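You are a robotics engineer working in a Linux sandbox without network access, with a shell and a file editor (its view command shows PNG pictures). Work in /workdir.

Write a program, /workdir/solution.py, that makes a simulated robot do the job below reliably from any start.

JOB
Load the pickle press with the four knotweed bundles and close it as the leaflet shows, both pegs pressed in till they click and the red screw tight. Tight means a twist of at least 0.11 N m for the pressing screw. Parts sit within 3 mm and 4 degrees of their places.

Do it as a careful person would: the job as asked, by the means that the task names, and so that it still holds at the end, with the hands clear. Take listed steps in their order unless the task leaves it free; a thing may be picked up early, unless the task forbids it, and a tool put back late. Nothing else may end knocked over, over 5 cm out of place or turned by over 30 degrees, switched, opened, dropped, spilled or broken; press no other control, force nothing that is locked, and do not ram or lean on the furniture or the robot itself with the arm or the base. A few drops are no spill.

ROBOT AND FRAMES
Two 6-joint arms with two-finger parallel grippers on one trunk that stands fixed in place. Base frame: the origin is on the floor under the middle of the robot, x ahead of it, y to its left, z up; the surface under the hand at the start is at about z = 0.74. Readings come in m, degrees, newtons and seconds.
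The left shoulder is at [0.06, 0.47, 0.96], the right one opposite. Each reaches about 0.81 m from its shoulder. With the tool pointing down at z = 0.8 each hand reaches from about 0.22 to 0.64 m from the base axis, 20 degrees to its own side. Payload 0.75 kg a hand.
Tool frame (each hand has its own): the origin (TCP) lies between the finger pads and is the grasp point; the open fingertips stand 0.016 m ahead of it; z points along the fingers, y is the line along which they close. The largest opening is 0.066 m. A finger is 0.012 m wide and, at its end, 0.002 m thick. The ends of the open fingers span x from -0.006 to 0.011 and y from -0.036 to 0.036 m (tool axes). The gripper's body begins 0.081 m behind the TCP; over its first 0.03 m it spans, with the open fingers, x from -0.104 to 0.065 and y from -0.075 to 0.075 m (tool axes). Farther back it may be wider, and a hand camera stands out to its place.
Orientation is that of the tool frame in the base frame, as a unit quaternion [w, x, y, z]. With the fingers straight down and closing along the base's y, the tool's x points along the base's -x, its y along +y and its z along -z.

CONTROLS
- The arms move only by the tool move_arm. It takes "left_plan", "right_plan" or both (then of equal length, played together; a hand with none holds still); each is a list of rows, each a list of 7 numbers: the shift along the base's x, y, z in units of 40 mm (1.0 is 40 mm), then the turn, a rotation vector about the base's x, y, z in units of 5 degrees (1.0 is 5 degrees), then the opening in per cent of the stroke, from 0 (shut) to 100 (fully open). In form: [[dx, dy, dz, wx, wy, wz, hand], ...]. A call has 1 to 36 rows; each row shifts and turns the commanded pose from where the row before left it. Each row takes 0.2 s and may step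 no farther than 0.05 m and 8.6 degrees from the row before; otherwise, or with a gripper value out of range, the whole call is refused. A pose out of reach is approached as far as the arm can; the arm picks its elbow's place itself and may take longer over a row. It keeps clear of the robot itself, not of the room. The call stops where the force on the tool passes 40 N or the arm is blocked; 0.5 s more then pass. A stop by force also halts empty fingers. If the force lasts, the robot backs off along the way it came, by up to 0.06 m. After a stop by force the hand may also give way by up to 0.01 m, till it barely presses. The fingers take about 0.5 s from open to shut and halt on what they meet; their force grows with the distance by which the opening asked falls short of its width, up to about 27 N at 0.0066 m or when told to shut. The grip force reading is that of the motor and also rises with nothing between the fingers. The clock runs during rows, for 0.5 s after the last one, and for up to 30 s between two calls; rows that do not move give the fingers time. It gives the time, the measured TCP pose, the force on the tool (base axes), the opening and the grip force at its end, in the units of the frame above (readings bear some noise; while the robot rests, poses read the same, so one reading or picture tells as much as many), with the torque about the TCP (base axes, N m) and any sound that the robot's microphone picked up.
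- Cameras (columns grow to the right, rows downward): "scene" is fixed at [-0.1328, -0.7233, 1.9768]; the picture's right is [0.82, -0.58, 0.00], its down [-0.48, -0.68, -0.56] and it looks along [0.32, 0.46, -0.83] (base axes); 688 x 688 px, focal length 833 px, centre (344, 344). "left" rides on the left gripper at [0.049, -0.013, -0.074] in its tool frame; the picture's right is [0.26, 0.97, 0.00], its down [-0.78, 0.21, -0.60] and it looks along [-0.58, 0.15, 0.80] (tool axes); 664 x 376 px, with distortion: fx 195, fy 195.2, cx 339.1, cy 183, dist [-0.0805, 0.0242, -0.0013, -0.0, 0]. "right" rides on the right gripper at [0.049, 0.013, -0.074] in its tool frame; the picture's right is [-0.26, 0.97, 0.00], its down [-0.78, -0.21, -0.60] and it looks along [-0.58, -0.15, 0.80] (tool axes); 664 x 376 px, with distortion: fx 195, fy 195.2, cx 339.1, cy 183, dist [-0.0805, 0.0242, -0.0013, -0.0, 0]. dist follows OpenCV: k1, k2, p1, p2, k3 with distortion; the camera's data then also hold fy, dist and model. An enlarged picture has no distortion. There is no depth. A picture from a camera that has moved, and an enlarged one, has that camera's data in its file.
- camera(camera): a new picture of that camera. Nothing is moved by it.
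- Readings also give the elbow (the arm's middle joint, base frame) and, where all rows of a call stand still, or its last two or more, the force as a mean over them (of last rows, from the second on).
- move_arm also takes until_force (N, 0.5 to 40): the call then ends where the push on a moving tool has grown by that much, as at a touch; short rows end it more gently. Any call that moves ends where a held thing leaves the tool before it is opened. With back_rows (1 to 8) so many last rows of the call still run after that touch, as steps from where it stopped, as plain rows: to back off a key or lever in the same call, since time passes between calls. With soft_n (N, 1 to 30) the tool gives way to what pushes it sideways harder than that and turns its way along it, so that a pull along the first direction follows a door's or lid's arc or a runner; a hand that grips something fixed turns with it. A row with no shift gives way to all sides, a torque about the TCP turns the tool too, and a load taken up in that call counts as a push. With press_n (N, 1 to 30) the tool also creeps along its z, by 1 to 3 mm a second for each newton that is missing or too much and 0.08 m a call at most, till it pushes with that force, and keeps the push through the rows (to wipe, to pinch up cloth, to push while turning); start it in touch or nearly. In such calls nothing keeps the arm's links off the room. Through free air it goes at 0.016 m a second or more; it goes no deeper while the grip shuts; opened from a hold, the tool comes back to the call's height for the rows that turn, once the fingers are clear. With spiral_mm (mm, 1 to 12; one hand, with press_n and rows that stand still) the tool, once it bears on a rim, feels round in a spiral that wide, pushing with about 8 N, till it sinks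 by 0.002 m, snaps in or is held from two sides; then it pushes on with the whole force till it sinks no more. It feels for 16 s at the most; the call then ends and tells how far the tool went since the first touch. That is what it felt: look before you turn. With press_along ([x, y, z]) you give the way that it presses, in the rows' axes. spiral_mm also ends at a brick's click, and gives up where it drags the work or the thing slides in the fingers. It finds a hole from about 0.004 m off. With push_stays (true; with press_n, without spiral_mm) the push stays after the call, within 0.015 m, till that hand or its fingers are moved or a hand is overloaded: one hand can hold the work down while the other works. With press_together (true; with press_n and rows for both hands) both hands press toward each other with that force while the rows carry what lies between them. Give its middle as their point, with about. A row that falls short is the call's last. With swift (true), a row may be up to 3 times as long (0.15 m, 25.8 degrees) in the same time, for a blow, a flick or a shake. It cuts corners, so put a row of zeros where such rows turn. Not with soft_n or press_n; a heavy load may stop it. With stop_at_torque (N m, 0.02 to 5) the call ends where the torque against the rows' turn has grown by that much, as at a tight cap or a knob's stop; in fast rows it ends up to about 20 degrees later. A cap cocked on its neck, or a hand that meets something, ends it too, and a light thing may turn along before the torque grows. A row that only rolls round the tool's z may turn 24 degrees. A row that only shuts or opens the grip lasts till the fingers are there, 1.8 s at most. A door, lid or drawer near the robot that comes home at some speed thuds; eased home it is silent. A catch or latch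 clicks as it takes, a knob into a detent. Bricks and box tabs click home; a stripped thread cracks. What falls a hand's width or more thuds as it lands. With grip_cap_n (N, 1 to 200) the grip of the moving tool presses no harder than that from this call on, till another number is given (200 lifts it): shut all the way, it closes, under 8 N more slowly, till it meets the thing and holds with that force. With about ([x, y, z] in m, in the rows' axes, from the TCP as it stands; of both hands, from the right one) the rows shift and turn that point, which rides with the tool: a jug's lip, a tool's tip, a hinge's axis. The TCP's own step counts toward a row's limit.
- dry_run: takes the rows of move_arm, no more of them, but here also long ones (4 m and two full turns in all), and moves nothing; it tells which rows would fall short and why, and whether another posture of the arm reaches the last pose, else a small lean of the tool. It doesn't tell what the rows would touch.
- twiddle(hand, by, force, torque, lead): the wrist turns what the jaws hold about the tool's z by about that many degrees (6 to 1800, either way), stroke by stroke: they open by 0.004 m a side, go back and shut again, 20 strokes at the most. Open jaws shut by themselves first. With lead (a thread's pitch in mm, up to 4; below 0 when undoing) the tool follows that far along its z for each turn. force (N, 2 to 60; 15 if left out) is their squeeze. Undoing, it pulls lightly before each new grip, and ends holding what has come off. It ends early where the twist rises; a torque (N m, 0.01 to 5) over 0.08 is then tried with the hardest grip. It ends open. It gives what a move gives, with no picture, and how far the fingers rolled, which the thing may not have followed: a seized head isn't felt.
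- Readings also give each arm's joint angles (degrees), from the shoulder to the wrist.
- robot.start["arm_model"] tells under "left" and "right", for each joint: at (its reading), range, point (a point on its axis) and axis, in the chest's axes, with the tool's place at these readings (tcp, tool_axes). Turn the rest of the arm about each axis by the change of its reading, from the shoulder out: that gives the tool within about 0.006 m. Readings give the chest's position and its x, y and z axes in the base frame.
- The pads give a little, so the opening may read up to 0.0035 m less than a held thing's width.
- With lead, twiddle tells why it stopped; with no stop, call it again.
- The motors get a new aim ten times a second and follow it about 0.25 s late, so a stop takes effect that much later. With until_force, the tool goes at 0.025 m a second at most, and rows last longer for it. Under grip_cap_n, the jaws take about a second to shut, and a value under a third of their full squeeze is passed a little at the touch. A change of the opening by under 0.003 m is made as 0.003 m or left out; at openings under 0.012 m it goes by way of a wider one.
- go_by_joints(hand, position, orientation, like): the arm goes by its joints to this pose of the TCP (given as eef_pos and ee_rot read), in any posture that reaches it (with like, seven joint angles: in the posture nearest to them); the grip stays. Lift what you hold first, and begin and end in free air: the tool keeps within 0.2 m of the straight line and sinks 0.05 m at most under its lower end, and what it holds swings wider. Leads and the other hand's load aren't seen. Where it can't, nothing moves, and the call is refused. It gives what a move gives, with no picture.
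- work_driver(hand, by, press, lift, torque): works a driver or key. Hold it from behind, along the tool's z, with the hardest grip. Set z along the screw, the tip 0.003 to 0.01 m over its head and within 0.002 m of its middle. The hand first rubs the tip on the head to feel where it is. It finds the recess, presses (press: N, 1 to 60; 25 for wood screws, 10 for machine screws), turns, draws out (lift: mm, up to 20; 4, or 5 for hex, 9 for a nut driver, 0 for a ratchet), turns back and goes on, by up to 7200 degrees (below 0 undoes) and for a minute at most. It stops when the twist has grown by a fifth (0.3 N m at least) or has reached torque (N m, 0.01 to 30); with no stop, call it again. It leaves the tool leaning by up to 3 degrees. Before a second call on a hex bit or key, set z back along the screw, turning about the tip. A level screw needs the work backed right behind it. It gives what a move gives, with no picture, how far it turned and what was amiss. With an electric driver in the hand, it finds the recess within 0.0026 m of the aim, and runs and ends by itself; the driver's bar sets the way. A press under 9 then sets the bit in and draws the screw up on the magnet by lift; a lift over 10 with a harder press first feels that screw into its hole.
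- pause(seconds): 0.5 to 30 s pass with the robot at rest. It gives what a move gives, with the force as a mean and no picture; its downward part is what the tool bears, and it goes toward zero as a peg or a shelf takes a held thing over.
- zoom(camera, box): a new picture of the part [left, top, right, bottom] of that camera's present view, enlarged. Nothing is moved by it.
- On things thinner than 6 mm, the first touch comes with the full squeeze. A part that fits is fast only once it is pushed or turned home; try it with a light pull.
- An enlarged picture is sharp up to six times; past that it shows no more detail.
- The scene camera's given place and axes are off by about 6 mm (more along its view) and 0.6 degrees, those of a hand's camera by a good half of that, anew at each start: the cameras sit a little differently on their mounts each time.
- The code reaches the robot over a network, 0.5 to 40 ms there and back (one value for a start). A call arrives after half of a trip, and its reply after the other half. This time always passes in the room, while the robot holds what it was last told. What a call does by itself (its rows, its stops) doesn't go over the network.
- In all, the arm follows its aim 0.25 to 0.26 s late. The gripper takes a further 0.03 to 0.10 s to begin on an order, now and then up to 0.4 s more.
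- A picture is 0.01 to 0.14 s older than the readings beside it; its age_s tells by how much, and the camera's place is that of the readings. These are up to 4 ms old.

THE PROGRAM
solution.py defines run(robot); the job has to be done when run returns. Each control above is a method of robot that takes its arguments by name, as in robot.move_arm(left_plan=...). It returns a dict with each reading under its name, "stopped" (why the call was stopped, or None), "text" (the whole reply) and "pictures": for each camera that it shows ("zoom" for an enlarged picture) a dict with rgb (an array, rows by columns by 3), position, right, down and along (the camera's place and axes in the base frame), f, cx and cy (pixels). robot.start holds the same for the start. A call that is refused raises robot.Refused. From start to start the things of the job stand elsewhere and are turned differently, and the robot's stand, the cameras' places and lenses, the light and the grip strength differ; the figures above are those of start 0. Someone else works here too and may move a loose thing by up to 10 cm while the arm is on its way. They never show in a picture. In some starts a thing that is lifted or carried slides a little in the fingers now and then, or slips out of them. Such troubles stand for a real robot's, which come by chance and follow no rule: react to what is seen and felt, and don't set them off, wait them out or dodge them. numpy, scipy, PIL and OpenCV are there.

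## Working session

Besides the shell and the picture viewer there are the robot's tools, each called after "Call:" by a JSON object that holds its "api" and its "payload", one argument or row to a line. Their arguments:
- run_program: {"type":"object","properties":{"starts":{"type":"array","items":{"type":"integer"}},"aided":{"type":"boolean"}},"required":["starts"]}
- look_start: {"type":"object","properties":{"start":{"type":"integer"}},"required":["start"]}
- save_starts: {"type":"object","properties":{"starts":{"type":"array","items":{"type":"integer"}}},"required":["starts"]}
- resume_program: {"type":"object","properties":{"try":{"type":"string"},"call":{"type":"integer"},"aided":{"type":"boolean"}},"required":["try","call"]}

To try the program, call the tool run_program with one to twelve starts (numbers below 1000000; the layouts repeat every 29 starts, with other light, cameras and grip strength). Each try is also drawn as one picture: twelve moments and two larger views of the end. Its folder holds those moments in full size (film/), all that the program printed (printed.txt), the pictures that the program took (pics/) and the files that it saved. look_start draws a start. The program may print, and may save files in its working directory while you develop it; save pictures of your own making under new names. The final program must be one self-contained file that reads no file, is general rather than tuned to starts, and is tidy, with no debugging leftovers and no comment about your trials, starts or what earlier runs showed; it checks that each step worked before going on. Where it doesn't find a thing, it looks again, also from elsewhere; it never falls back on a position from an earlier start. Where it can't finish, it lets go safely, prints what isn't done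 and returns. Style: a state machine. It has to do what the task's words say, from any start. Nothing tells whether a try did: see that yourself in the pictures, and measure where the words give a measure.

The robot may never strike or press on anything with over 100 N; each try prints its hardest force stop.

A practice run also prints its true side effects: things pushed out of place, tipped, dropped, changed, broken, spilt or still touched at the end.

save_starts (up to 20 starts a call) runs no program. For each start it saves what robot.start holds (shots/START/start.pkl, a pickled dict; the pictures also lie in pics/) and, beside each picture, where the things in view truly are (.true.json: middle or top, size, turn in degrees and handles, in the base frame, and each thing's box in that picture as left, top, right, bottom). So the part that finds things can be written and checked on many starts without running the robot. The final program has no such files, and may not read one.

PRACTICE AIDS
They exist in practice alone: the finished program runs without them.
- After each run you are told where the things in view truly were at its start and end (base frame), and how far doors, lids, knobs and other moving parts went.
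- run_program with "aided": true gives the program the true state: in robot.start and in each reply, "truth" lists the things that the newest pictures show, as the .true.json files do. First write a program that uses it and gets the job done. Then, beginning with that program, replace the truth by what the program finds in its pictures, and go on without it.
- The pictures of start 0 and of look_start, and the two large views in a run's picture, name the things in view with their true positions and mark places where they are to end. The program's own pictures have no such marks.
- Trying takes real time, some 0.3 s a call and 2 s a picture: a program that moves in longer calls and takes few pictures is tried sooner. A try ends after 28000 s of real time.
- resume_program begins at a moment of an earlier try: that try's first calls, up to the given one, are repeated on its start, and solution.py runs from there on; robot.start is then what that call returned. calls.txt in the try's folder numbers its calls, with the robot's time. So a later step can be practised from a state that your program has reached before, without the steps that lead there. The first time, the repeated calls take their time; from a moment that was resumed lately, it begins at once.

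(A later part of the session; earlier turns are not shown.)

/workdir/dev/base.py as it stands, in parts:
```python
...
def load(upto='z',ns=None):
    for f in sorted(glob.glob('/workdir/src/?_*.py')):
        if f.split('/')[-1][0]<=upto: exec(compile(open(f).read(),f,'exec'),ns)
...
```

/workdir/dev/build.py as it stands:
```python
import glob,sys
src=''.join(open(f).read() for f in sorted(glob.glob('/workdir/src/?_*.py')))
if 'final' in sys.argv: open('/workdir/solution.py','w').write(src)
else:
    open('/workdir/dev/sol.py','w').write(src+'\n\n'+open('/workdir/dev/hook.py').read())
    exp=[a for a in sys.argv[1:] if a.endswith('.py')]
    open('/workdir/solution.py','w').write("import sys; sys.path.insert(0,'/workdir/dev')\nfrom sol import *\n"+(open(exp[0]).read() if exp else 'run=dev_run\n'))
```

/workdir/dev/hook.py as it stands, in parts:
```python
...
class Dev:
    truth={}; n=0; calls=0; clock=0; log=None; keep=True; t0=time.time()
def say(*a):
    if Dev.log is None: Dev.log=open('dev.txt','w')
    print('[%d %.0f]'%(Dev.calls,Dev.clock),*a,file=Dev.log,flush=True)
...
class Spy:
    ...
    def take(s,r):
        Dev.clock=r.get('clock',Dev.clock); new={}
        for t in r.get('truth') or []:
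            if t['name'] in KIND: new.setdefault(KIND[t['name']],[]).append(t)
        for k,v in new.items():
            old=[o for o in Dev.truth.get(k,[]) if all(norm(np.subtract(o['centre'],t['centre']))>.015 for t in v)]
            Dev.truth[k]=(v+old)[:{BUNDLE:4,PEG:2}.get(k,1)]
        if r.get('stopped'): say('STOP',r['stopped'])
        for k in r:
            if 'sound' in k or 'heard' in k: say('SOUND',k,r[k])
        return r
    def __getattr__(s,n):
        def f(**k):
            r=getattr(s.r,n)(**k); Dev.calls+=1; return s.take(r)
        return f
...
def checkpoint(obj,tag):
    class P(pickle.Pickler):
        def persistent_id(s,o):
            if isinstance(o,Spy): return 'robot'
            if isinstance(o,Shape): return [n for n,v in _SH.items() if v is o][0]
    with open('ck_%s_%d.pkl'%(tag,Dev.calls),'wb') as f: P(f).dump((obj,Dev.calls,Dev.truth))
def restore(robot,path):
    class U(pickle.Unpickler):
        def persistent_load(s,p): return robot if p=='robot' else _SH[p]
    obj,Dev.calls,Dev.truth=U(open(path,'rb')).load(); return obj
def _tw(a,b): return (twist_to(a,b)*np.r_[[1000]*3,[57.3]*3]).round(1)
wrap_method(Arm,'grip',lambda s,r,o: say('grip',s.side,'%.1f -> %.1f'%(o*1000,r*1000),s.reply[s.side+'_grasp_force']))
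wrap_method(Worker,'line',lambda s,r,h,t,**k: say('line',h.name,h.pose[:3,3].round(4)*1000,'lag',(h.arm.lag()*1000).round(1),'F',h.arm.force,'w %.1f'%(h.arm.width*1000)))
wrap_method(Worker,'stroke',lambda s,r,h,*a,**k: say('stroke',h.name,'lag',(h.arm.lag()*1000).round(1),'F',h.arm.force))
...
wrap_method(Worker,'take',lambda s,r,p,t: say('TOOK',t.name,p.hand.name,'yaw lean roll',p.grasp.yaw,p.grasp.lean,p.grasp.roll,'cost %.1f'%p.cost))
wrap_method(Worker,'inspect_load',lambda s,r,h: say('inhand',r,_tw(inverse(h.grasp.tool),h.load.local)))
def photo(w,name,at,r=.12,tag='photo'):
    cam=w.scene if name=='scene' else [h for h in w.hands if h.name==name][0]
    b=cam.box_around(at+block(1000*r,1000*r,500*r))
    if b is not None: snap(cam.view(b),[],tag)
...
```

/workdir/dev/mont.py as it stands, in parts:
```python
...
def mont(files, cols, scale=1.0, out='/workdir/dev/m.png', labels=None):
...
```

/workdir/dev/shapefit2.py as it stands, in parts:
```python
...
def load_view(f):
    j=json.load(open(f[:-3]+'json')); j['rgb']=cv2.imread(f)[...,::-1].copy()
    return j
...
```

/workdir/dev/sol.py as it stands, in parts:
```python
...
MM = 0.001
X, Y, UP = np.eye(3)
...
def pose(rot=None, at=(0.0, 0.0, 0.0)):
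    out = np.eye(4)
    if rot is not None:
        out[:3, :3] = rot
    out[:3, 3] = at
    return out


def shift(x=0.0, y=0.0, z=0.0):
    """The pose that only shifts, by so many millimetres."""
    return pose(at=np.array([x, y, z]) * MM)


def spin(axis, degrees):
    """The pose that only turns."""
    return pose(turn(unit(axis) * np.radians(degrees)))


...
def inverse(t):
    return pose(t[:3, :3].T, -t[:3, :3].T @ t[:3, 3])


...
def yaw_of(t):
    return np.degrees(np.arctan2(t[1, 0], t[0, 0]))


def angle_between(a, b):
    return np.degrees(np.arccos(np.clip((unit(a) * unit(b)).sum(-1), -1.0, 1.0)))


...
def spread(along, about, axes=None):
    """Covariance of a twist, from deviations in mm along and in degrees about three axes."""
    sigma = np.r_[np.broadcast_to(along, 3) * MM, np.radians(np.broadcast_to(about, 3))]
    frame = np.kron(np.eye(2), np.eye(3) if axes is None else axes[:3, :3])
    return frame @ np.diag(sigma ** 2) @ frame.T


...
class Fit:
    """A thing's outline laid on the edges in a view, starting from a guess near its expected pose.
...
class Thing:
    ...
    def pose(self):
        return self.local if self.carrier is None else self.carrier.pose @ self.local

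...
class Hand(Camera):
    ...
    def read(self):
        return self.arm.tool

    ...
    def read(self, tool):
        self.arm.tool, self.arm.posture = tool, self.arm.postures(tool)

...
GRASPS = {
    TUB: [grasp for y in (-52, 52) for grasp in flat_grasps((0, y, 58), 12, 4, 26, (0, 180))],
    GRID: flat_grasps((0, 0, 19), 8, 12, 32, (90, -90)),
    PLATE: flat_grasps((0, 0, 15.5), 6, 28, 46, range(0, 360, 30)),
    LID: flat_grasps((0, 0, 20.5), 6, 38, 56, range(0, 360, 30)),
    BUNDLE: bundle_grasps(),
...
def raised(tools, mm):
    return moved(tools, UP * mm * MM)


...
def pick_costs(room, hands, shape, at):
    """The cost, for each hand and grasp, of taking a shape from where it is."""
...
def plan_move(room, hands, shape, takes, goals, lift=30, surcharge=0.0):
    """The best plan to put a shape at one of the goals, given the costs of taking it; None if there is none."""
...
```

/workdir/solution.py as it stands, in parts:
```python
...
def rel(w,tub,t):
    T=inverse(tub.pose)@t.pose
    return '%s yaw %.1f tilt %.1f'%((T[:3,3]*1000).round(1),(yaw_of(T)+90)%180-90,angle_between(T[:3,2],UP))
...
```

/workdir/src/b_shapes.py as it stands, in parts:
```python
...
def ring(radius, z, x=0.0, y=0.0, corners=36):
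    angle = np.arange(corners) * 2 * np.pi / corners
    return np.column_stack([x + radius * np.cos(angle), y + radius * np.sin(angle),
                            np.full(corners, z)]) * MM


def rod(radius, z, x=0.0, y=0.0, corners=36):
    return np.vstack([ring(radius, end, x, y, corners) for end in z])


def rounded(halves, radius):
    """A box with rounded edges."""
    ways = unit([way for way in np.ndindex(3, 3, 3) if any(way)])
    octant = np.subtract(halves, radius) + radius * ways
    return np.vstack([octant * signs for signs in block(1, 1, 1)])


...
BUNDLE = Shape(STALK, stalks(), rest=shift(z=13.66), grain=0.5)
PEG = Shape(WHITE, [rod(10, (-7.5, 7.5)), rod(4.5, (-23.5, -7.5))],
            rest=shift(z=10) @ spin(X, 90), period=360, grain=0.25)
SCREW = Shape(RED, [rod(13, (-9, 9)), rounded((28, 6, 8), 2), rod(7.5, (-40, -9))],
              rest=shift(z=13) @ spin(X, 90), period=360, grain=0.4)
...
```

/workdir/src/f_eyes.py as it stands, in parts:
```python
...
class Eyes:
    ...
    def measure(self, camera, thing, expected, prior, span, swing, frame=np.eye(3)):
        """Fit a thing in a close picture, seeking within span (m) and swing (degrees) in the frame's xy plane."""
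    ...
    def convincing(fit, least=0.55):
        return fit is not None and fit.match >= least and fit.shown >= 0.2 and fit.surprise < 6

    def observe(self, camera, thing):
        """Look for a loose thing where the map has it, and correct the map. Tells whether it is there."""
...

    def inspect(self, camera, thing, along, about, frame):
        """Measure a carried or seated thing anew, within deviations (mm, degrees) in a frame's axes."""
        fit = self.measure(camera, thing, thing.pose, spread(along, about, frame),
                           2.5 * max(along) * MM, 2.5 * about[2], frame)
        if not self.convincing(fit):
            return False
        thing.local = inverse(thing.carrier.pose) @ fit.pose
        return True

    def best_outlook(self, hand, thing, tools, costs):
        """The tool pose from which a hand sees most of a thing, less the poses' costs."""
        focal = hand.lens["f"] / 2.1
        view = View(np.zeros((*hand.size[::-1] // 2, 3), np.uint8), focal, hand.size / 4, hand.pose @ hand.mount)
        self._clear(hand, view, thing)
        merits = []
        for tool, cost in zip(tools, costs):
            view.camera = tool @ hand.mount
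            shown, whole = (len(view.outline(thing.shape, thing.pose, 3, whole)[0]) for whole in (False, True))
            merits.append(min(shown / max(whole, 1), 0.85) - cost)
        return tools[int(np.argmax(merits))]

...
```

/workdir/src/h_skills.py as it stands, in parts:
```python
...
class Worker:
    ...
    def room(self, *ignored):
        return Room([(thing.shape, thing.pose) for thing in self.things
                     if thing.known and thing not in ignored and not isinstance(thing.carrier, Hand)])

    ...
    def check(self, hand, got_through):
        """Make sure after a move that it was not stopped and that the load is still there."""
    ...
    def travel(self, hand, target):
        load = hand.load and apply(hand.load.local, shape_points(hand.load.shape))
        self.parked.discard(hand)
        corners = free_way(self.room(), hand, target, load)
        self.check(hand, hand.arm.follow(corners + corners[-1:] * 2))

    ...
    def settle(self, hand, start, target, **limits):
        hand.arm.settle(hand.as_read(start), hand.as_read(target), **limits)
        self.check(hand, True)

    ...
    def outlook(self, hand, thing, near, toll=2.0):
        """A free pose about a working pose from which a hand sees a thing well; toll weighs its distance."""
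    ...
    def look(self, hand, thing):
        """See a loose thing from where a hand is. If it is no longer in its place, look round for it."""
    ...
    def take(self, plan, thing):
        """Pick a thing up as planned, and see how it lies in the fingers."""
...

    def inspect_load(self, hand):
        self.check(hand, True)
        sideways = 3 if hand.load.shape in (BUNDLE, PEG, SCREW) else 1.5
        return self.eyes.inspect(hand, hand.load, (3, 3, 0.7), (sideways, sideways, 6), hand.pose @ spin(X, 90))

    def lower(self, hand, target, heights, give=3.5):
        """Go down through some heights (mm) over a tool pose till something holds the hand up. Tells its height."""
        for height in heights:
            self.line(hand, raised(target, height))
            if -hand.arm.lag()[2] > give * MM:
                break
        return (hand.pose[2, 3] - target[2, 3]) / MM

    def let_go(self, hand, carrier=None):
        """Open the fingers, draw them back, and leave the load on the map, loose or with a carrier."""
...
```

View /workdir/dev/m.png

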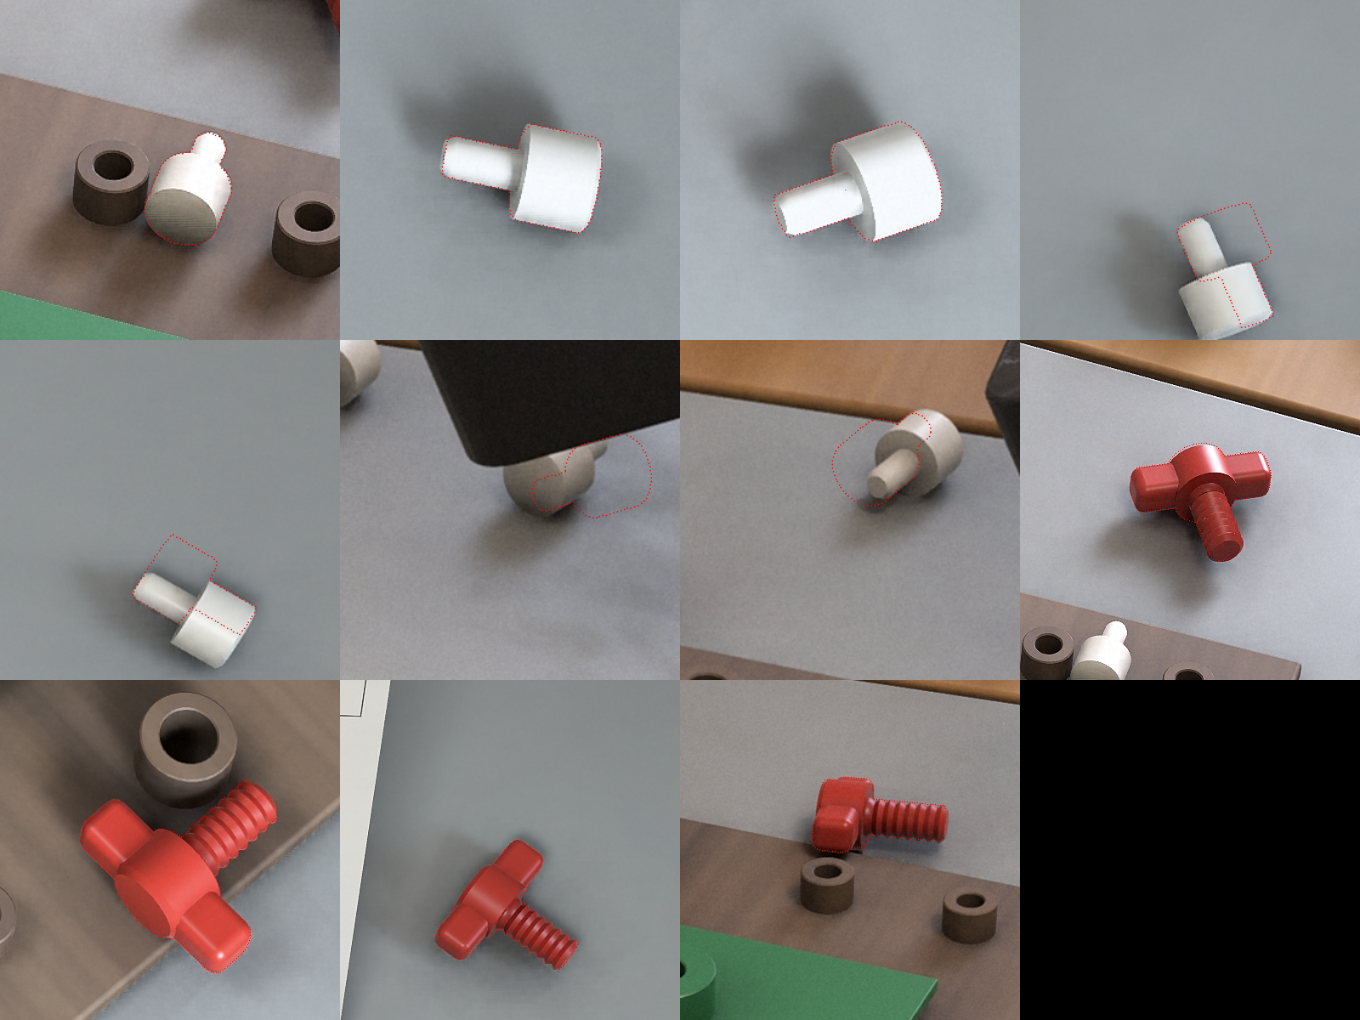

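```bash
cd /workdir && python3 - <<'E'
p='src/b_shapes.py'; s=open(p).read()
s=s.replace('''def rod(radius, z, x=0.0, y=0.0, corners=36):
    return np.vstack([ring(radius, end, x, y, corners) for end in z])
''','''def rod(radius, z, x=0.0, y=0.0, corners=36):
    return np.vstack([ring(radius, end, x, y, corners) for end in z])


def bevelled_rod(radius, z, bevel):
    return np.vstack([rod(radius - bevel, z), rod(radius, (z[0] + bevel, z[1] - bevel))])
''')
s=s.replace("[rod(10, (-7.5, 7.5)), rod(4.5, (-23.5, -7.5))]","[bevelled_rod(10.05, (-7.5, 7.5), 0.6), bevelled_rod(4.45, (-23.3, -6), 1.1)]")
s=s.replace("[rod(13, (-9, 9)), rounded((28, 6, 8), 2), rod(7.5, (-40, -9))]","[bevelled_rod(12.8, (-9, 9), 0.6), rounded((28, 7, 7.9), 3.8) + 0.6 * MM * UP,\n                    bevelled_rod(7.2, (-39.6, -7), 1.3)]")
open(p,'w').write(s)
p='src/f_eyes.py'; s=open(p).read()
a=s.index('    def inspect(self'); b=s.index('    def best_outlook')
s=s[:a]+'''    def inspect(self, camera, thing, likely, possible, frame):
        """Measure a carried or seated thing anew. Its likely and possible deviations are (mm, degrees) in a frame."""
        expected = thing.pose
        fit = self.measure(camera, thing, expected, spread(*possible, frame),
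                           2.5 * max(possible[0]) * MM, 2.5 * possible[1][2], frame)
        if fit is not None:
            near = Fit(fit.view, thing.shape, expected, spread(*likely, frame))
            fit = near if near.match > fit.match - 0.08 else fit
        if not self.convincing(fit):
            return False
        thing.local = inverse(thing.carrier.pose) @ fit.pose
        return True

'''+s[b:]
open(p,'w').write(s)
p='src/h_skills.py'; s=open(p).read()
a=s.index('    def inspect_load'); b=s.index('    def lower')
s=s[:a]+'''    def inspect_load(self, hand, play=1.0):
        """See how the load lies in the fingers; play (mm) is how well that was known before."""
        self.check(hand, True)
        sideways = 2 if hand.load.shape in (BUNDLE, PEG, SCREW) else 1
        likely = (play, play, 0.5), (sideways / 2, sideways / 2, 0.7 * play)
        possible = (4, 4, 0.7), (sideways, sideways, 7)
        return self.eyes.inspect(hand, hand.load, likely, possible, hand.pose @ spin(X, 90))

'''+s[b:]
open(p,'w').write(s)
p='dev/hook.py'; s=open(p).read()
s=s.replace("lambda s,r,h: say('inhand'","lambda s,r,h,*a: say('inhand'")
s=s.replace("        for k in r:\n            if 'sound' in k or 'heard' in k: say('SOUND',k,r[k])\n","        for k in r:\n            if k not in Dev.keys: Dev.keys.add(k); Dev.calls and say('KEY',k,str(r[k])[:200])\n        for l in r.get('text','').split('\\n'):\n            if any(x in l.lower() for x in ('sound','click','thud','crack','micro','hear')): say('SOUND',l[:200])\n")
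s=s.replace("truth={};","truth={}; keys=set();")
s=s.replace("obj,Dev.calls,Dev.truth=U(open(path,'rb')).load(); return obj","obj,Dev.calls,Dev.truth=U(open(path,'rb')).load(); return obj\ndef rel(tub,t):\n    T=inverse(tub.pose)@t.pose\n    return '%s yaw %.1f tilt %.1f'%((T[:3,3]*1000).round(1),(yaw_of(T)+90)%180-90,angle_between(T[:3,2],UP))")
open(p,'w').write(s)
E
cat > dev/x2.py <<'E'
def insert(w,t,seats,entry,surcharge=None):
    tub=w.N['tub']; room=w.room(t)
    sur=np.array([g.cost for g in GRASPS[t.shape]])
    p=plan_move(room,w.hands,t.shape,pick_costs(room,w.hands,t.shape,t.pose),tub.pose@seats,entry+20,sur)
    if p is None: say('NO PLAN',t.name); return False
    h=p.hand; seat=inverse(tub.pose)@p.goal
    w.take(p,t); w.inspect_load(h,2.5)
    tgt=lambda mm=0: raised(tub.pose@seat@inverse(t.local),mm)
    w.travel(h,w.outlook(h,tub,tgt(entry+12))); w.inspect_load(h); w.look(h,tub)
    w.travel(h,tgt(entry+20)); w.settle(h,tgt(entry+20),tgt(entry+6),tries=1); w.inspect_load(h); say(w.eyes.observe(h,tub))
    w.settle(h,tgt(entry+20),tgt(entry+6))
    say(w.lower(h,tgt(),[x for x in (40,20,10,4) if x<entry]+[0,-3,-6],2.5)); say('held',rel(tub,t)); photo(w,h.name,t.pose[:3,3],.08)
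    w.let_go(h,tub)
    w.travel(h,w.outlook(h,t,h.pose)); say(w.eyes.observe(h,tub)); t.local[2,3]=seat[2,3]
    w.eyes.inspect(h,t,((2,2,.7),(1,1,2)),((3,3,3),(3,3,4)),tub.pose); say('PLACED',t.name,rel(tub,t))
    return True
def run(robot):
    robot=Spy(robot); w=restore(robot,'/workdir/runs/017_start4/ck_grid_95.pkl'); w.N=N={t.name:t for t in w.things}
    left=[N['bundle%d'%i] for i in (3,1,0,2)]
    for x in (60.5,-60.5,23,-23):
        seats=np.array([shift(x,0,21.2)@spin(UP,a) for a in(0,180)])
        for t in left:
            if insert(w,t,seats,60): left.remove(t); break
        checkpoint(w,'b%d'%x)
    insert(w,N['plate'],np.array([shift(z=35)@spin(UP,a) for a in(0,180)]),33); checkpoint(w,'plate')
    insert(w,N['lid'],np.array([shift(z=60.6)@spin(UP,a) for a in(0,180)]),8); checkpoint(w,'lid')
E
python3 dev/build.py dev/x2.py
```

```text
(no output)
```

Call:
{"api": "resume_program", "payload": {
  "try": "017_start4",
  "call": 95,
  "aided": true
}}

```text
start 4: the program crashed; ended at 424 s after 195 calls; force stops 0; side effects: pickle lid is still touched; picture: runs/019_start4/film.png
truly, at the start (base frame, m): pickle press tub middle [0.409, 0.067, 0.773], turned -143.0 degrees; drain grid middle [0.391, 0.267, 0.761], turned 0.0 degrees; knotweed bundle middle [0.306, 0.415, 0.762], turned 11.0 degrees; knotweed bundle middle [0.364, 0.394, 0.762], turned -2.0 degrees; knotweed bundle middle [0.418, 0.39, 0.762], turned 1.0 degrees; knotweed bundle middle [0.507, 0.439, 0.761], turned 131.0 degrees; pressing plate middle [0.368, -0.116, 0.758], turned 2.0 degrees; pickle press lid middle [0.387, -0.248, 0.761], turned 3.0 degrees; locking peg middle [0.348, -0.361, 0.758], turned -87.0 degrees; locking peg middle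 [0.539, -0.077, 0.75], turned -104.0 degrees; pressing screw middle [0.337, -0.459, 0.753], turned 33.0 degrees; pickle press board middle [0.386, -0.232, 0.754], turned -87.0 degrees; knotweed bundle board middle [0.391, 0.329, 0.744], turned -90.0 degrees; pickle press leaflet middle [0.679, 0.041, 0.873], turned -89.0 degrees
truly, at the end (base frame, m): pickle press tub middle [0.361, 0.054, 0.773], turned -160.0 degrees; drain grid middle [0.362, 0.055, 0.757], turned -160.0 degrees; knotweed bundle middle [0.382, 0.066, 0.762], turned -158.0 degrees; knotweed bundle middle [0.305, 0.029, 0.762], turned 24.0 degrees; knotweed bundle middle [0.42, 0.076, 0.762], turned -157.0 degrees; knotweed bundle middle [0.338, 0.048, 0.762], turned -159.0 degrees; pressing plate middle [0.366, 0.061, 0.816], turned 28.0 degrees; pickle press lid middle [0.453, -0.003, 0.854], turned -160.0 degrees; locking peg middle [0.346, -0.361, 0.758], turned -177.0 degrees; pressing screw middle [0.337, -0.459, 0.753], turned 33.0 degrees; pickle press leaflet middle [0.679, 0.041, 0.873], turned -89.0 degrees; pickle press board middle [0.386, -0.232, 0.754], turned -87.0 degrees; knotweed bundle board middle [0.391, 0.329, 0.744], turned -90.0 degrees
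Traceback (most recent call last):
  File "solution.py", line 28, in run
    insert(w,N['lid'],np.array([shift(z=60.6)@spin(UP,a) for a in(0,180)]),8); checkpoint(w,'lid')
    ~~~~~~^^^^^^^^^^^^^^^^^^^^^^^^^^^^^^^^^^^^^^^^^^^^^^^^^^^^^^^^^^^^^^^^^^^
  File "solution.py", line 11, in insert
    w.travel(h,w.outlook(h,tub,tgt(entry+12))); w.inspect_load(h); w.look(h,tub)
                                                                   ~~~~~~^^^^^^^
  File "/workdir/dev/sol.py", line 1304, in look
    raise Setback(f"the {thing.name} is not where it was")
sol.Setback: the tub is not where it was
```

```bash
cd /workdir; grep -v "^\[[0-9 ]*\] \(line\|travel\|grip\|settle\)" runs/019_start4/dev.txt | cut -c1-150
```

```text
[96 130] KEY left_mean force [-2.52, 3.22, 0.2]
[96 130] KEY right_mean force [-0.22, 0.04, 0.1]
[96 130] KEY left joints allow a turn about the tool's z of [150.0, -190.0]
[98 138] KEY 1.98 times; it has an f, cx and cy of its own 
[98 138]  measure left bundle3 span 17/4 match 0.82 shown 1.00 surp 1.1 [ 3.1  1.   3.4  0.5 -0.4 -0.1] err [3.1 0.7 3. ] yaw 0.1
[102 143] KEY 2.05 times; it has an f, cx and cy of its own 
[102 143]  measure left bundle3 span 4/2 match 0.79 shown 1.00 surp 1.1 [-0.6  0.6 -1.3 -0.1 -0.  -0.2] err [-0.2  0.2 -1.6] yaw -0.1
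[107 152] TOOK bundle3 left yaw lean roll 90 0 -29 cost 3.8
[108 152] KEY 1.28 times; it has an f, cx and cy of its own 
[108 152]  measure left bundle3 span 10/18 match 0.82 shown 0.59 surp 1.6 [-2.9  1.9 -3.9 -1.3 -0.  -0.2] err [-1.9  0.7 -3.1] yaw 0.2
[108 152] inhand True [-1.4  0.4  4.5 -0.2  0.8  1. ]
[110 159] KEY 1.35 times; it has an f, cx and cy of its own 
[110 159]  measure left bundle3 span 10/18 match 0.77 shown 0.63 surp 1.6 [ 2.6  0.9 -5.5 -1.9 -1.1 -1. ] err [ 0.2 -1.9 -4.1] yaw -1.3
[110 159] inhand True [-1.5  0.4 10.7 -0.6 -1.6  0.9]
[111 159] KEY 1.82 times; it has an f, cx and cy of its own 
[111 159]  measure left tub span 22/4 match 0.82 shown 0.98 surp 0.8 [-4.4 -0.6 -0.5  0.4  0.8  0.1] err [-3.1 -1.4 -1.2] yaw 0.6
[114 163] KEY 1.41 times; it has an f, cx and cy of its own 
[114 163]  measure left bundle3 span 10/18 match 0.81 shown 0.62 surp 0.2 [-0.  -0.2  0.2  0.4  0.2  0.6] err [ 1.4 -1.9 -3.3] yaw -1.3
[114 163] inhand True [-1.4  0.3 10.4 -0.4 -1.6  0.8]
[115 163] KEY 1.26 times; it has an f, cx and cy of its own 
[115 163]  measure left tub span 7/2 match 0.83 shown 0.19 surp 0.7 [-0.8 -1.  -0.1  0.1  0.1 -0.1] err [ 0.  -2.  -0.8] yaw 0.3
[115 163] False
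[122 175] -0.038741952790299905
[122 175] held [60.3  0.7 21.2] yaw 0.2 tilt 0.4
[123 175] KEY 0.94 times; it has an f, cx and cy of its own 
[127 180] KEY 1.03 times; it has an f, cx and cy of its own 
[127 180]  measure left tub span 7/2 match 0.80 shown 0.40 surp 0.8 [-0.2 -1.3 -0.3 -0.2  0.1 -0.3] err [ 0.6 -2.3 -1. ] yaw 0.1
[127 180] True
[128 180] KEY 2.18 times; it has an f, cx and cy of its own 
[128 180]  measure left bundle3 span 8/10 match 0.90 shown 0.95 surp 1.1 [ 1.  -0.1 -2.4  0.   0.8  2.5] err [ 3.2 -1.4 -4. ] yaw 0.0
[128 180] PLACED bundle3 [60.5  1.3 20.5] yaw 2.1 tilt 0.7
[131 190] KEY 1.99 times; it has an f, cx and cy of its own 
[131 190]  measure left bundle1 span 15/4 match 0.84 shown 0.90 surp 1.2 [ 3.6  1.6  1.9  0.3 -1.1 -0.3] err [3.8 1.4 1.6] yaw -0.3
[135 196] KEY 2.01 times; it has an f, cx and cy of its own 
[135 196]  measure left bundle1 span 4/2 match 0.76 shown 1.00 surp 1.3 [-0.9  0.8 -1.6 -0.3 -0.1 -0.1] err [-0.4  0.6 -1.9] yaw -0.1
[140 204] TOOK bundle1 left yaw lean roll -90 0 -29 cost 3.7
[141 204]  measure left bundle1 span 10/18 match 0.70 shown 0.56 surp 2.6 [  1.1   4.4   2.8 -12.8   0.5   6.8] err [2.  3.1 3.1] yaw 7.1
[141 204] inhand True [-1.8  0.3  4.4 -0.1  0.5  1.3]
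[143 209] KEY 1.36 times; it has an f, cx and cy of its own 
[143 209]  measure left bundle1 span 10/18 match 0.84 shown 0.58 surp 1.9 [-3.9  3.  -2.9  1.9  1.  -0.3] err [-5.5  2.  -8. ] yaw -0.4
[143 209] inhand True [-5.8  1.2  8.3 -0.4 -1.5  0.6]
[144 209] KEY 1.46 times; it has an f, cx and cy of its own 
[144 209]  measure left tub span 16/4 match 0.71 shown 0.74 surp 1.3 [ 2.1  0.  -2.4 -0.8  0.4  1.1] err [ 2.4 -1.7 -3.3] yaw 1.4
[147 213]  measure left bundle1 span 10/18 match 0.86 shown 0.59 surp 0.6 [-0.7 -0.1 -0.5 -0.8  0.   1. ] err [-8.7  0.3 -5.7] yaw -0.7
[147 213] inhand True [-5.9  1.3  8.5 -0.6 -1.5  0.5]
[148 213] KEY 1.22 times; it has an f, cx and cy of its own 
[148 213]  measure left tub span 6/2 match 0.94 shown 0.24 surp 2.7 [-3.8 -0.3 -1.   0.3 -0.2 -0. ] err [-3.2 -1.8 -2.1] yaw 0.4
[148 213] True
[160 234] -3.3628432178200995
[160 234] held [-62.5   1.5  17.8] yaw 0.4 tilt 0.2
[165 239] KEY 0.96 times; it has an f, cx and cy of its own 
[165 239]  measure left tub span 3/1 match 0.92 shown 0.38 surp 0.9 [-0.1  0.1 -0.2 -0.4 -0.3  0. ] err [ 0.3 -1.5 -1.5] yaw 0.4
[165 239] True
[166 239] KEY 2.07 times; it has an f, cx and cy of its own 
[166 239]  measure left bundle1 span 8/10 match 0.91 shown 1.00 surp 1.3 [ 2.6 -1.3 -2.5 -0.5 -0.4  0.8] err [-3.3 -0.6 -4.4] yaw 0.4
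[166 239] PLACED bundle1 [-60.   -2.   20.1] yaw 0.8 tilt 0.0
[169 246] KEY 2.56 times; it has an f, cx and cy of its own 
[169 246]  measure left bundle0 span 15/5 match 0.87 shown 1.00 surp 1.6 [-1.7  3.6  6.5  2.1  0.   0.9] err [-0.4  2.1  0.6] yaw -0.0
[173 251]  measure left bundle0 span 4/2 match 0.89 shown 1.01 surp 1.1 [-0.3  0.4 -0.3  1.   0.3  0.1] err [ 0.3 -0.2 -3.4] yaw -0.6
[178 260] TOOK bundle0 left yaw lean roll 90 0 0 cost 3.6
[179 260] KEY 1.69 times; it has an f, cx and cy of its own 
[179 260]  measure left bundle0 span 10/18 match 0.77 shown 0.61 surp 2.2 [-0.1  4.3 -3.4  5.6  0.5 -2.4] err [ 0.4  1.8 -6.3] yaw -0.7
[179 260] inhand True [-3.1 -0.6  2.3  0.4 -4.8  2.6]
[181 267] KEY 1.73 times; it has an f, cx and cy of its own 
[181 267]  measure left bundle0 span 10/18 match 0.72 shown 0.57 surp 0.9 [-0.6  1.8 -0.1 -2.1 -1.8 -0.9] err [ 3.3 -8.5 -8.3] yaw -1.7
[181 267] inhand True [-1.6 -0.9  1.7  0.2 -4.9  2.7]
[182 267] KEY 1.67 times; it has an f, cx and cy of its own 
[182 267]  measure left tub span 18/4 match 0.91 shown 0.81 surp 1.1 [ 0.7 -5.  -2.7 -0.4  0.3 -0.8] err [ 1.2 -6.6 -4.3] yaw -0.4
[185 271] KEY 1.70 times; it has an f, cx and cy of its own 
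[185 271]  measure left bundle0 span 10/18 match 0.75 shown 0.57 surp 0.6 [-0.1  0.7  0.2 -1.1 -1.1 -0.6] err [ 2.7 -4.2 -4.6] yaw -1.4
[185 271] inhand True [-1.  -1.   1.1 -0.  -5.   2.8]
[186 271] KEY 1.40 times; it has an f, cx and cy of its own 
[186 271]  measure left tub span 5/2 match 0.77 shown 0.59 surp 0.8 [ 0.9  0.5  0.2 -0.   0.1 -0.2] err [ 1.3 -1.4 -1.4] yaw 0.1
[186 271] True
[194 285] -0.1351397657470832
[194 285] held [21.7  1.3 21. ] yaw -0.1 tilt 0.2
[195 285] KEY 0.98 times; it has an f, cx and cy of its own 
[199 291] KEY 1.14 times; it has an f, cx and cy of its own 
[199 291]  measure left tub span 3/1 match 0.73 shown 0.56 surp 0.8 [ 0.1 -0.4  0.5  0.1  0.1 -0. ] err [ 0.7 -2.2 -1.1] yaw 0.3
[199 291] True
[200 291] KEY 1.81 times; it has an f, cx and cy of its own 
[200 291]  measure left bundle0 span 8/10 match 0.87 shown 1.00 surp 1.3 [-0.1  3.5 -0.9 -0.   0.5  2. ] err [ 0.7 -1.1 -3.4] yaw 0.2
[200 291] PLACED bundle0 [23.7  4.1 20.8] yaw 1.9 tilt 0.2
[203 299] KEY 2.50 times; it has an f, cx and cy of its own 
[203 299]  measure left bundle2 span 16/7 match 0.89 shown 1.01 surp 1.3 [-4.8 -1.4  1.9 -3.4  3.4 -1.7] err [-2.1 -0.4 -2.6] yaw -0.2
[207 305] KEY 2.61 times; it has an f, cx and cy of its own 
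[207 305]  measure left bundle2 span 4/2 match 0.85 shown 1.00 surp 0.4 [ 0.5  0.1  0.3  0.1  0.3 -0.1] err [ 2.   1.3 -2.7] yaw -0.1
[214 317] TOOK bundle2 left yaw lean roll 90 0 0 cost 2.1
[215 317]  measure left bundle2 span 10/18 match 0.40 shown 0.61 surp 2.6 [-3.7 -1.5 -4.7  3.5 -4.9 -3.8] err [-1.2 -1.4 -7.8] yaw -0.1
[215 317] inhand False [ 0.5  0.   0.1  0.  -0.1  0. ]
[217 322]  measure left bundle2 span 10/18 match 0.62 shown 0.61 surp 1.7 [ 0.8 -2.6 -3.1 -2.8 -0.5 -2.4] err [ 3.9 -2.  -6.6] yaw 0.3
[217 322] inhand True [-2.2 -0.   3.2  0.5 -2.8  2.5]
[218 322]  measure left tub span 18/4 match 0.91 shown 0.88 surp 0.8 [ 4.4  1.9  0.2  0.2 -1.   0.2] err [ 5.3  0.1 -1.4] yaw 0.5
[221 326] KEY 1.75 times; it has an f, cx and cy of its own 
[221 326]  measure left bundle2 span 10/18 match 0.74 shown 0.63 surp 1.1 [ 0.8 -1.1 -1.7  4.6  2.1  1. ] err [ 3.1 -4.5 -5.6] yaw -0.8
[221 326] inhand True [-3.5  0.3  4.9  0.9  2.1  1.4]
[222 326]  measure left tub span 4/2 match 0.85 shown 0.63 surp 0.5 [ 0.1 -0.3 -0.  -0.1  0.1 -0.2] err [ 1.1 -2.  -1.6] yaw 0.1
[222 326] True
[231 342] -2.539307451372652
[231 342] held [-24.5  -1.   18.8] yaw -0.4 tilt 0.3
[232 342] KEY 1.06 times; it has an f, cx and cy of its own 
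[236 348] KEY 1.55 times; it has an f, cx and cy of its own 
[236 348]  measure left tub span 3/1 match 0.70 shown 0.56 surp 1.8 [-0.5  1.3  0.1 -0.1 -0.   0.3] err [ 0.5 -1.5 -1.4] yaw -0.4
[236 348] True
[237 348] KEY 2.55 times; it has an f, cx and cy of its own 
[237 348]  measure left bundle2 span 8/10 match 0.81 shown 0.92 surp 1.1 [-1.1  2.5 -1.5  0.4 -0.1  1.3] err [ 1.  -3.6 -3.9] yaw -0.9
[237 348] PLACED bundle2 [-24.1   0.5  20.6] yaw 0.8 tilt 0.2
[239 353] KEY right joints allow a turn about the tool's z of [170.0, -170.0]
[241 358] KEY 1.53 times; it has an f, cx and cy of its own 
[241 358]  measure right plate span 38/11 match 1.00 shown 0.83 surp 1.7 [ 2.9  8.8  1.6 -1.9 -2.2  3.7] err [3.9 6.  1.8] yaw 4.4
[242 358] KEY 1.76 times; it has an f, cx and cy of its own 
[242 358]  measure right plate span 3/1 match 1.00 shown 0.84 surp 1.1 [ 0.5  0.   0.2 -0.2 -0.2 -0. ] err [1.  1.8 1.4] yaw 0.7
[246 364]  measure right plate span 5/1 match 0.99 shown 0.68 surp 2.4 [-2.5  1.3 -0.1 -0.1  0.2  0.5] err [-1.9  3.3  1.2] yaw 1.3
[250 371] TOOK plate right yaw lean roll 180 18 0 cost 1.3
[251 371] KEY 1.12 times; it has an f, cx and cy of its own 
[251 371]  measure right plate span 10/18 match 0.99 shown 0.52 surp 0.8 [-1.7 -0.  -0.1 -0.   0.6  0.7] err [0.5 2.  1.4] yaw 1.1
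[251 371] inhand True [-0.5  0.1 -0.6  0.5 -0.4 -0.6]
[253 373] KEY 1.11 times; it has an f, cx and cy of its own 
[253 373]  measure right plate span 10/18 match 0.99 shown 0.52 surp 0.2 [-0.2  0.1 -0.  -0.1 -0.  -0. ] err [0.4 0.4 1.4] yaw -0.3
[253 373] inhand True [-0.7  0.2 -0.6  0.8 -0.4 -0.6]
[254 373]  measure right tub span 12/2 match 0.99 shown 0.42 surp 1.5 [ 1.6  0.8  3.9  0.4 -0.6  0.3] err [1.5 2.3 2.3] yaw -0.4
[257 377]  measure right plate span 10/18 match 0.79 shown 0.51 surp 1.6 [-1.5 -1.3  1.   0.  -2.  -0.5] err [-1.5 -1.4 -0.3] yaw -1.3
[257 377] inhand True [-2.1  1.1 -2.1 -0.   1.5 -0.3]
[258 377] KEY 1.13 times; it has an f, cx and cy of its own 
[258 377]  measure right tub span 5/2 match 0.98 shown 0.09 surp 0.6 [-0.4 -0.2  0.4 -0.1  0.  -0.3] err [-0.2  1.4 -0.9] yaw -0.9
[258 377] False
[264 390] 32.93018551826776
[264 390] held [ 2.7  1.5 68. ] yaw -0.3 tilt 0.9
[269 394] KEY 1.32 times; it has an f, cx and cy of its own 
[269 394]  measure right tub span 6/2 match 0.92 shown 0.45 surp 1.1 [ 1.3 -1.   0.4  0.2 -0.2 -0.3] err [ 1.5  0.5 -0.9] yaw -1.0
[269 394] True
[270 394] KEY 1.54 times; it has an f, cx and cy of its own 
[270 394]  measure right plate span 8/10 match 0.39 shown 0.76 surp 2.4 [-1.6  3.6  0.4 -0.1 -0.6  7.9] err [ -3.7   1.7 -31.3] yaw -0.9
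[270 394] PLACED plate [ 3.8  2.7 35. ] yaw -0.1 tilt 0.9
[273 402] KEY 1.63 times; it has an f, cx and cy of its own 
[273 402]  measure right lid span 17/4 match 0.98 shown 0.86 surp 1.7 [ 1.9 -5.1 -2.4  0.5  0.9 -0.5] err [ 2.  -3.7 -1.8] yaw -0.6
[277 408] KEY 1.34 times; it has an f, cx and cy of its own 
[277 408]  measure right lid span 4/2 match 0.99 shown 0.70 surp 1.4 [ 0.3  0.6 -0.6  0.3  0.4  0.4] err [ 1.4  0.3 -0.2] yaw 0.3
[281 415] TOOK lid right yaw lean roll 60 18 0 cost 0.8
[282 415]  measure right lid span 10/18 match 0.93 shown 0.60 surp 0.5 [-0.   0.  -0.3  0.5  0.2 -0.1] err [ 1.2 -0.  -0.5] yaw 0.4
[282 415] inhand True [ 0.7  0.2  0.3 -0.3 -0.2 -0.1]
[284 423]  measure right lid span 10/18 match 0.73 shown 0.63 surp 1.0 [-0.4 -0.3 -3.   0.8 -0.3  0.1] err [-2.6  0.3 -2.6] yaw -0.9
[284 423] inhand True [-0.5 -0.3  2.6 -0.4  0.5 -0.2]
[285 423] KEY 1.42 times; it has an f, cx and cy of its own 
[285 423]  measure right tub span 18/4 match 0.38 shown 0.55 surp 1.2 [ 3.4  0.6 -2.9 -1.  -0.8 -0.6] err [ 3.5  2.2 -3.9] yaw -1.2
[286 423] KEY 1.88 times; it has an f, cx and cy of its own 
[288 423] KEY 1.86 times; it has an f, cx and cy of its own 
[290 423] KEY 0.95 times; it has an f, cx and cy of its own 
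[290 423] cands [] t 161
```

```bash
cd /workdir && sed -i "s/if k not in Dev.keys:/if k not in Dev.keys and 'times' not in k:/" dev/hook.py && cat > dev/t8.py <<'E'
from shapefit2 import *
run=sys.argv[1]; calls=[int(a) for a in sys.argv[2:]]
# map call number -> pic by order of zooms
zs=[int(l.split()[0]) for l in open(f'/workdir/runs/{run}/calls.txt') if 'zoom' in l]
fs=sorted(glob.glob(f'/workdir/runs/{run}/pics/*zoom.png')); zs=zs[-len(fs):]
ims=[]
for c in calls:
    j=load_view(fs[zs.index(c)]); s=560/j['f']
    M=np.array([[s,0,190-s*j['cx']],[0,s,430-s*j['cy']]]); im=cv2.warpAffine(j['rgb'][...,::-1],M,(460,640),flags=cv2.INTER_CUBIC)
    im[::40,::3]=(255,255,0); im[::3,::40]=(255,255,0); ims.append(im)
mont(ims,3,1,labels=calls)
E
cd dev; head -3 ../runs/019_start4/calls.txt; python3 t8.py 019_start4 108 110 114 179 181 185
```

```text
1 0.9 s move_arm
2 1.0 s zoom
3 2.1 s move_arm
```

View /workdir/dev/m.png

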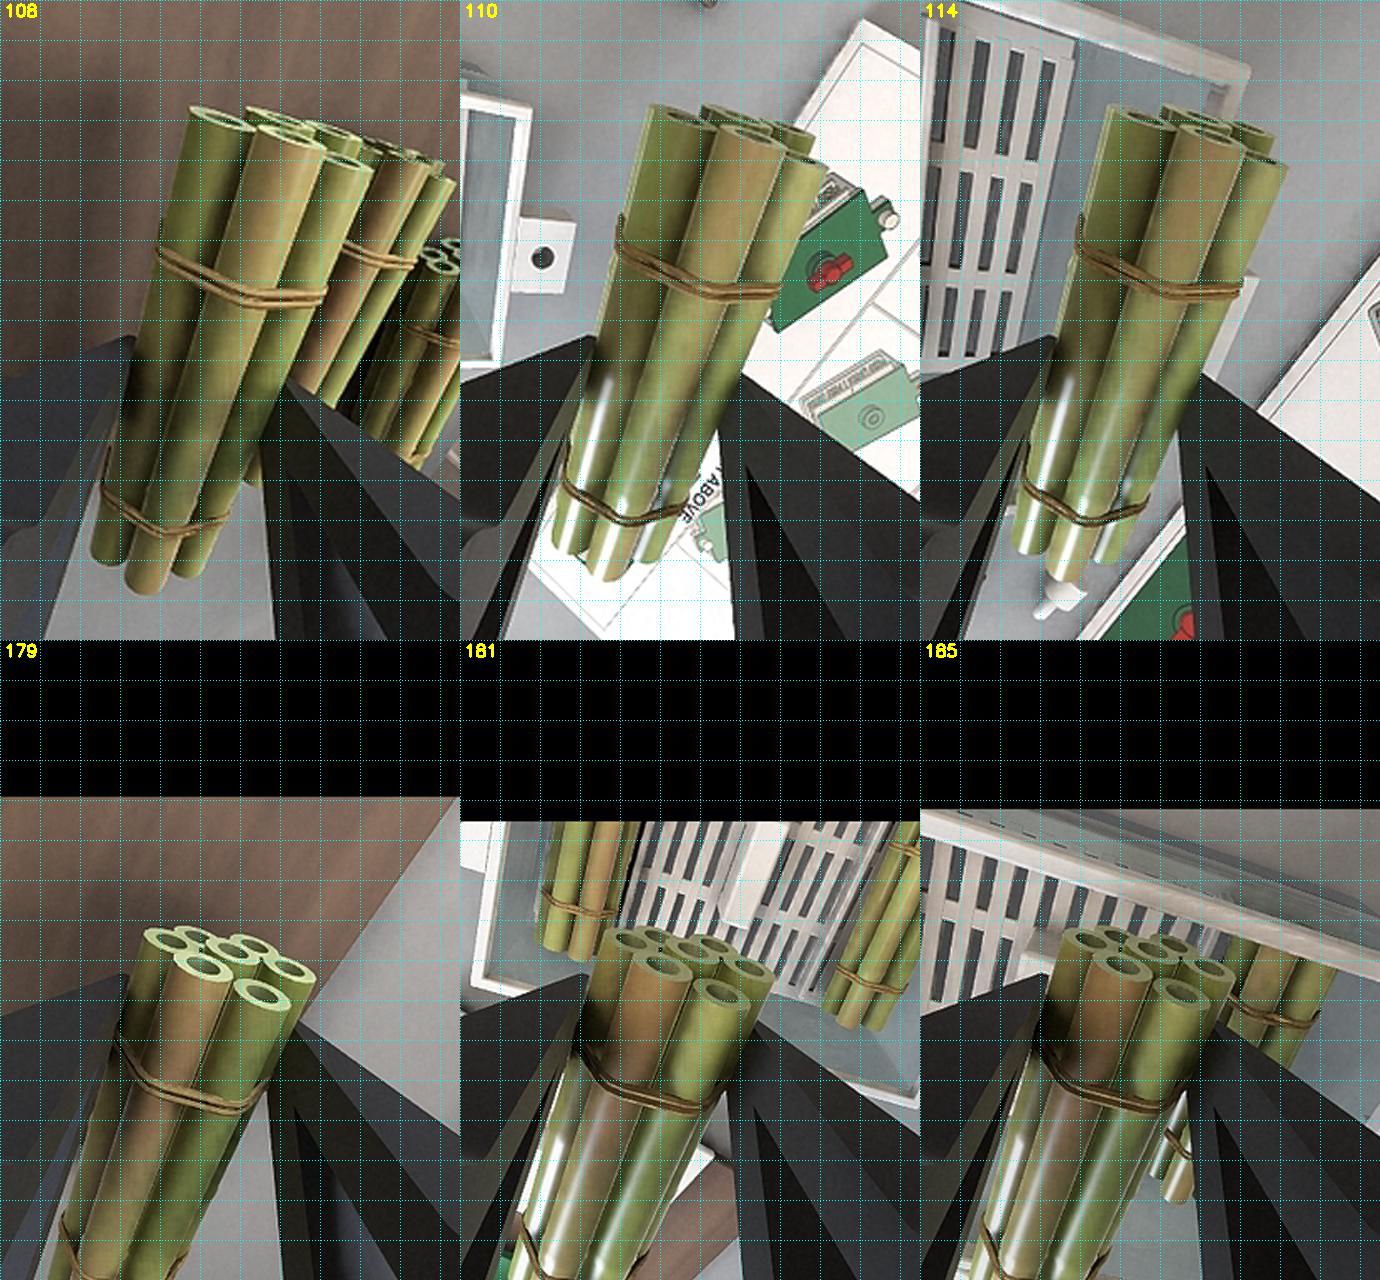

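```bash
cd /workdir && grep "line\|grip\|TOOK\|settle" runs/019_start4/dev.txt | cut -c1-120 | sed -n '1,22p;42,62p'
```

```text
[96 130] grip left 36.0 -> 35.9 0.1
[101 143] settle left lag [1.1 1.3 0.8] trim [ 0.3 -0.3 -0.5 -0.6 -0.1  0.4]
[104 147] settle left lag [ 0.6  0.2 -1.1] trim [ 0.4 -0.3 -0.7 -0.4  0.1  0.7]
[105 149] line left [423.6 392.5 773. ] lag [ 0.6 -0.2 -0.8] F [ 1.1 -0.6  1.1] w 35.9
[106 150] grip left 0.0 -> 25.4 33.1
[107 152] line left [420.1 393.6 796.4] lag [ 3.1 -1.   1.3] F [ 2.3 -0.1 -4. ] w 25.4
[107 152] TOOK bundle3 left yaw lean roll 90 0 -29 cost 3.8
[113 163] settle left lag [-1.3 -2.   4.3] trim [-0.3  0.2 -0.1  1.3 -0.1 -1.4]
[116 165] settle left lag [-0.1  0.4 -0.7] trim [-0.3  0.2 -0.1  1.3 -0.1 -1.4]
[117 167] line left [409.   67.4 821.2] lag [ 0.3 -0.8 -1.3] F [ 0.2 -1.4  2.1] w 25.0
[118 169] line left [408.9  66.9 800.9] lag [ 0.4 -0.3 -1. ] F [ 0.5 -0.6  1.1] w 25.0
[119 170] line left [408.4  67.2 789.8] lag [ 0.9 -0.6  0.1] F [ 0.3 -2.2  1.2] w 25.0
[120 172] line left [408.3  67.3 785. ] lag [ 1.  -0.7 -1.1] F [ 1.6 -0.8  1.9] w 25.0
[121 174] line left [408.3  67.7 780.8] lag [ 1.  -1.1 -0.9] F [ 0.1 -0.4  1.7] w 25.0
[122 175] line left [408.8  67.2 779.9] lag [ 0.5 -0.6 -3. ] F [-0.5  2.2  5.1] w 25.0
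[124 176] grip left 32.3 -> 32.0 0.1
[125 178] line left [388.5  60.1 817. ] lag [ 1.1 -1.8  2.8] F [ 3.6 -6.8 -3.9] w 32.0
[129 182] grip left 36.0 -> 36.3 0.1
[134 196] settle left lag [ 0.3 -1.6  0.1] trim [ 0.6 -0.5 -0.5 -0.4 -0.1  0.7]
[137 199] settle left lag [ 0.6 -0.1  0. ] trim [ 0.6 -0.5 -0.5 -0.7 -0.1  0.6]
[138 201] line left [370.  396.5 772.7] lag [ 0.3 -0.3 -0.5] F [ 0.9 -0.4  2.1] w 36.3
[139 202] grip left 0.0 -> 25.4 32.9
[178 260] TOOK bundle0 left yaw lean roll 90 0 0 cost 3.6
[184 271] settle left lag [ 1.9  0.8 13.6] trim [-0.3  0.3 -0.4  0.8 -0.3 -0.4]
[188 275] settle left lag [ 0.2 -0.1  0. ] trim [-0.3  0.2 -0.   1.1 -0.6 -0.6]
[189 277] line left [373.5  84.6 812.4] lag [ 0.6 -0.2  0.7] F [ 1.6 -0.7  1.9] w 27.7
[190 279] line left [373.   85.4 792.3] lag [ 1.1 -1.   0.8] F [ 0.3 -1.3  2. ] w 27.7
[191 280] line left [372.9  85.3 782.5] lag [ 1.2 -0.9  0.6] F [-0.1  1.3  1.4] w 27.7
[192 282] line left [372.6  85.3 776.5] lag [ 1.5 -0.9  0.6] F [-0.2 -1.7  1.3] w 27.7
[193 283] line left [372.2  85.6 773.3] lag [ 1.9 -1.2 -0.2] F [-0.2  0.6  3.1] w 27.7
[194 285] line left [372.5  85.2 773. ] lag [ 1.6 -0.8 -2.9] F [-0.4  3.   8.4] w 27.7
[196 287] grip left 35.0 -> 34.7 1.1
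[197 289] line left [373.5  82.8 812.9] lag [ 1.6 -1.6  5.1] F [-0.5 -0.8 -3.7] w 34.3
[201 294] grip left 42.0 -> 41.3 0.0
[206 305] settle left lag [-1.1  0.3 -1.5] trim [ 0.3  1.1  1.1 -0.2 -2.4  0.4]
[211 313] settle left lag [0.4 0.3 0.4] trim [ 0.2  1.1  1.3 -0.2 -2.7  0.5]
[212 314] line left [530.7 457.6 764. ] lag [-0.   0.7 -0.2] F [1.4 0.1 1.9] w 41.3
[213 316] grip left 0.0 -> 27.7 33.0
[214 317] line left [529.2 457.  784.9] lag [1.3 0.8 3.8] F [-0.5  0.1 -3.6] w 27.7
[214 317] TOOK bundle2 left yaw lean roll 90 0 0 cost 2.1
[220 326] settle left lag [-2.2 -0.  -0.3] trim [-0.6  0.1 -0.3  1.2 -0.2 -1.1]
[224 331] settle left lag [ 0.4  0.  -0.4] trim [-0.3  0.1 -0.4  1.  -0.1 -0.7]
[225 332] line left [328.2  73.4 813.6] lag [ 0.6 -0.6 -0.2] F [ 0.7 -0.9  3. ] w 27.7
```

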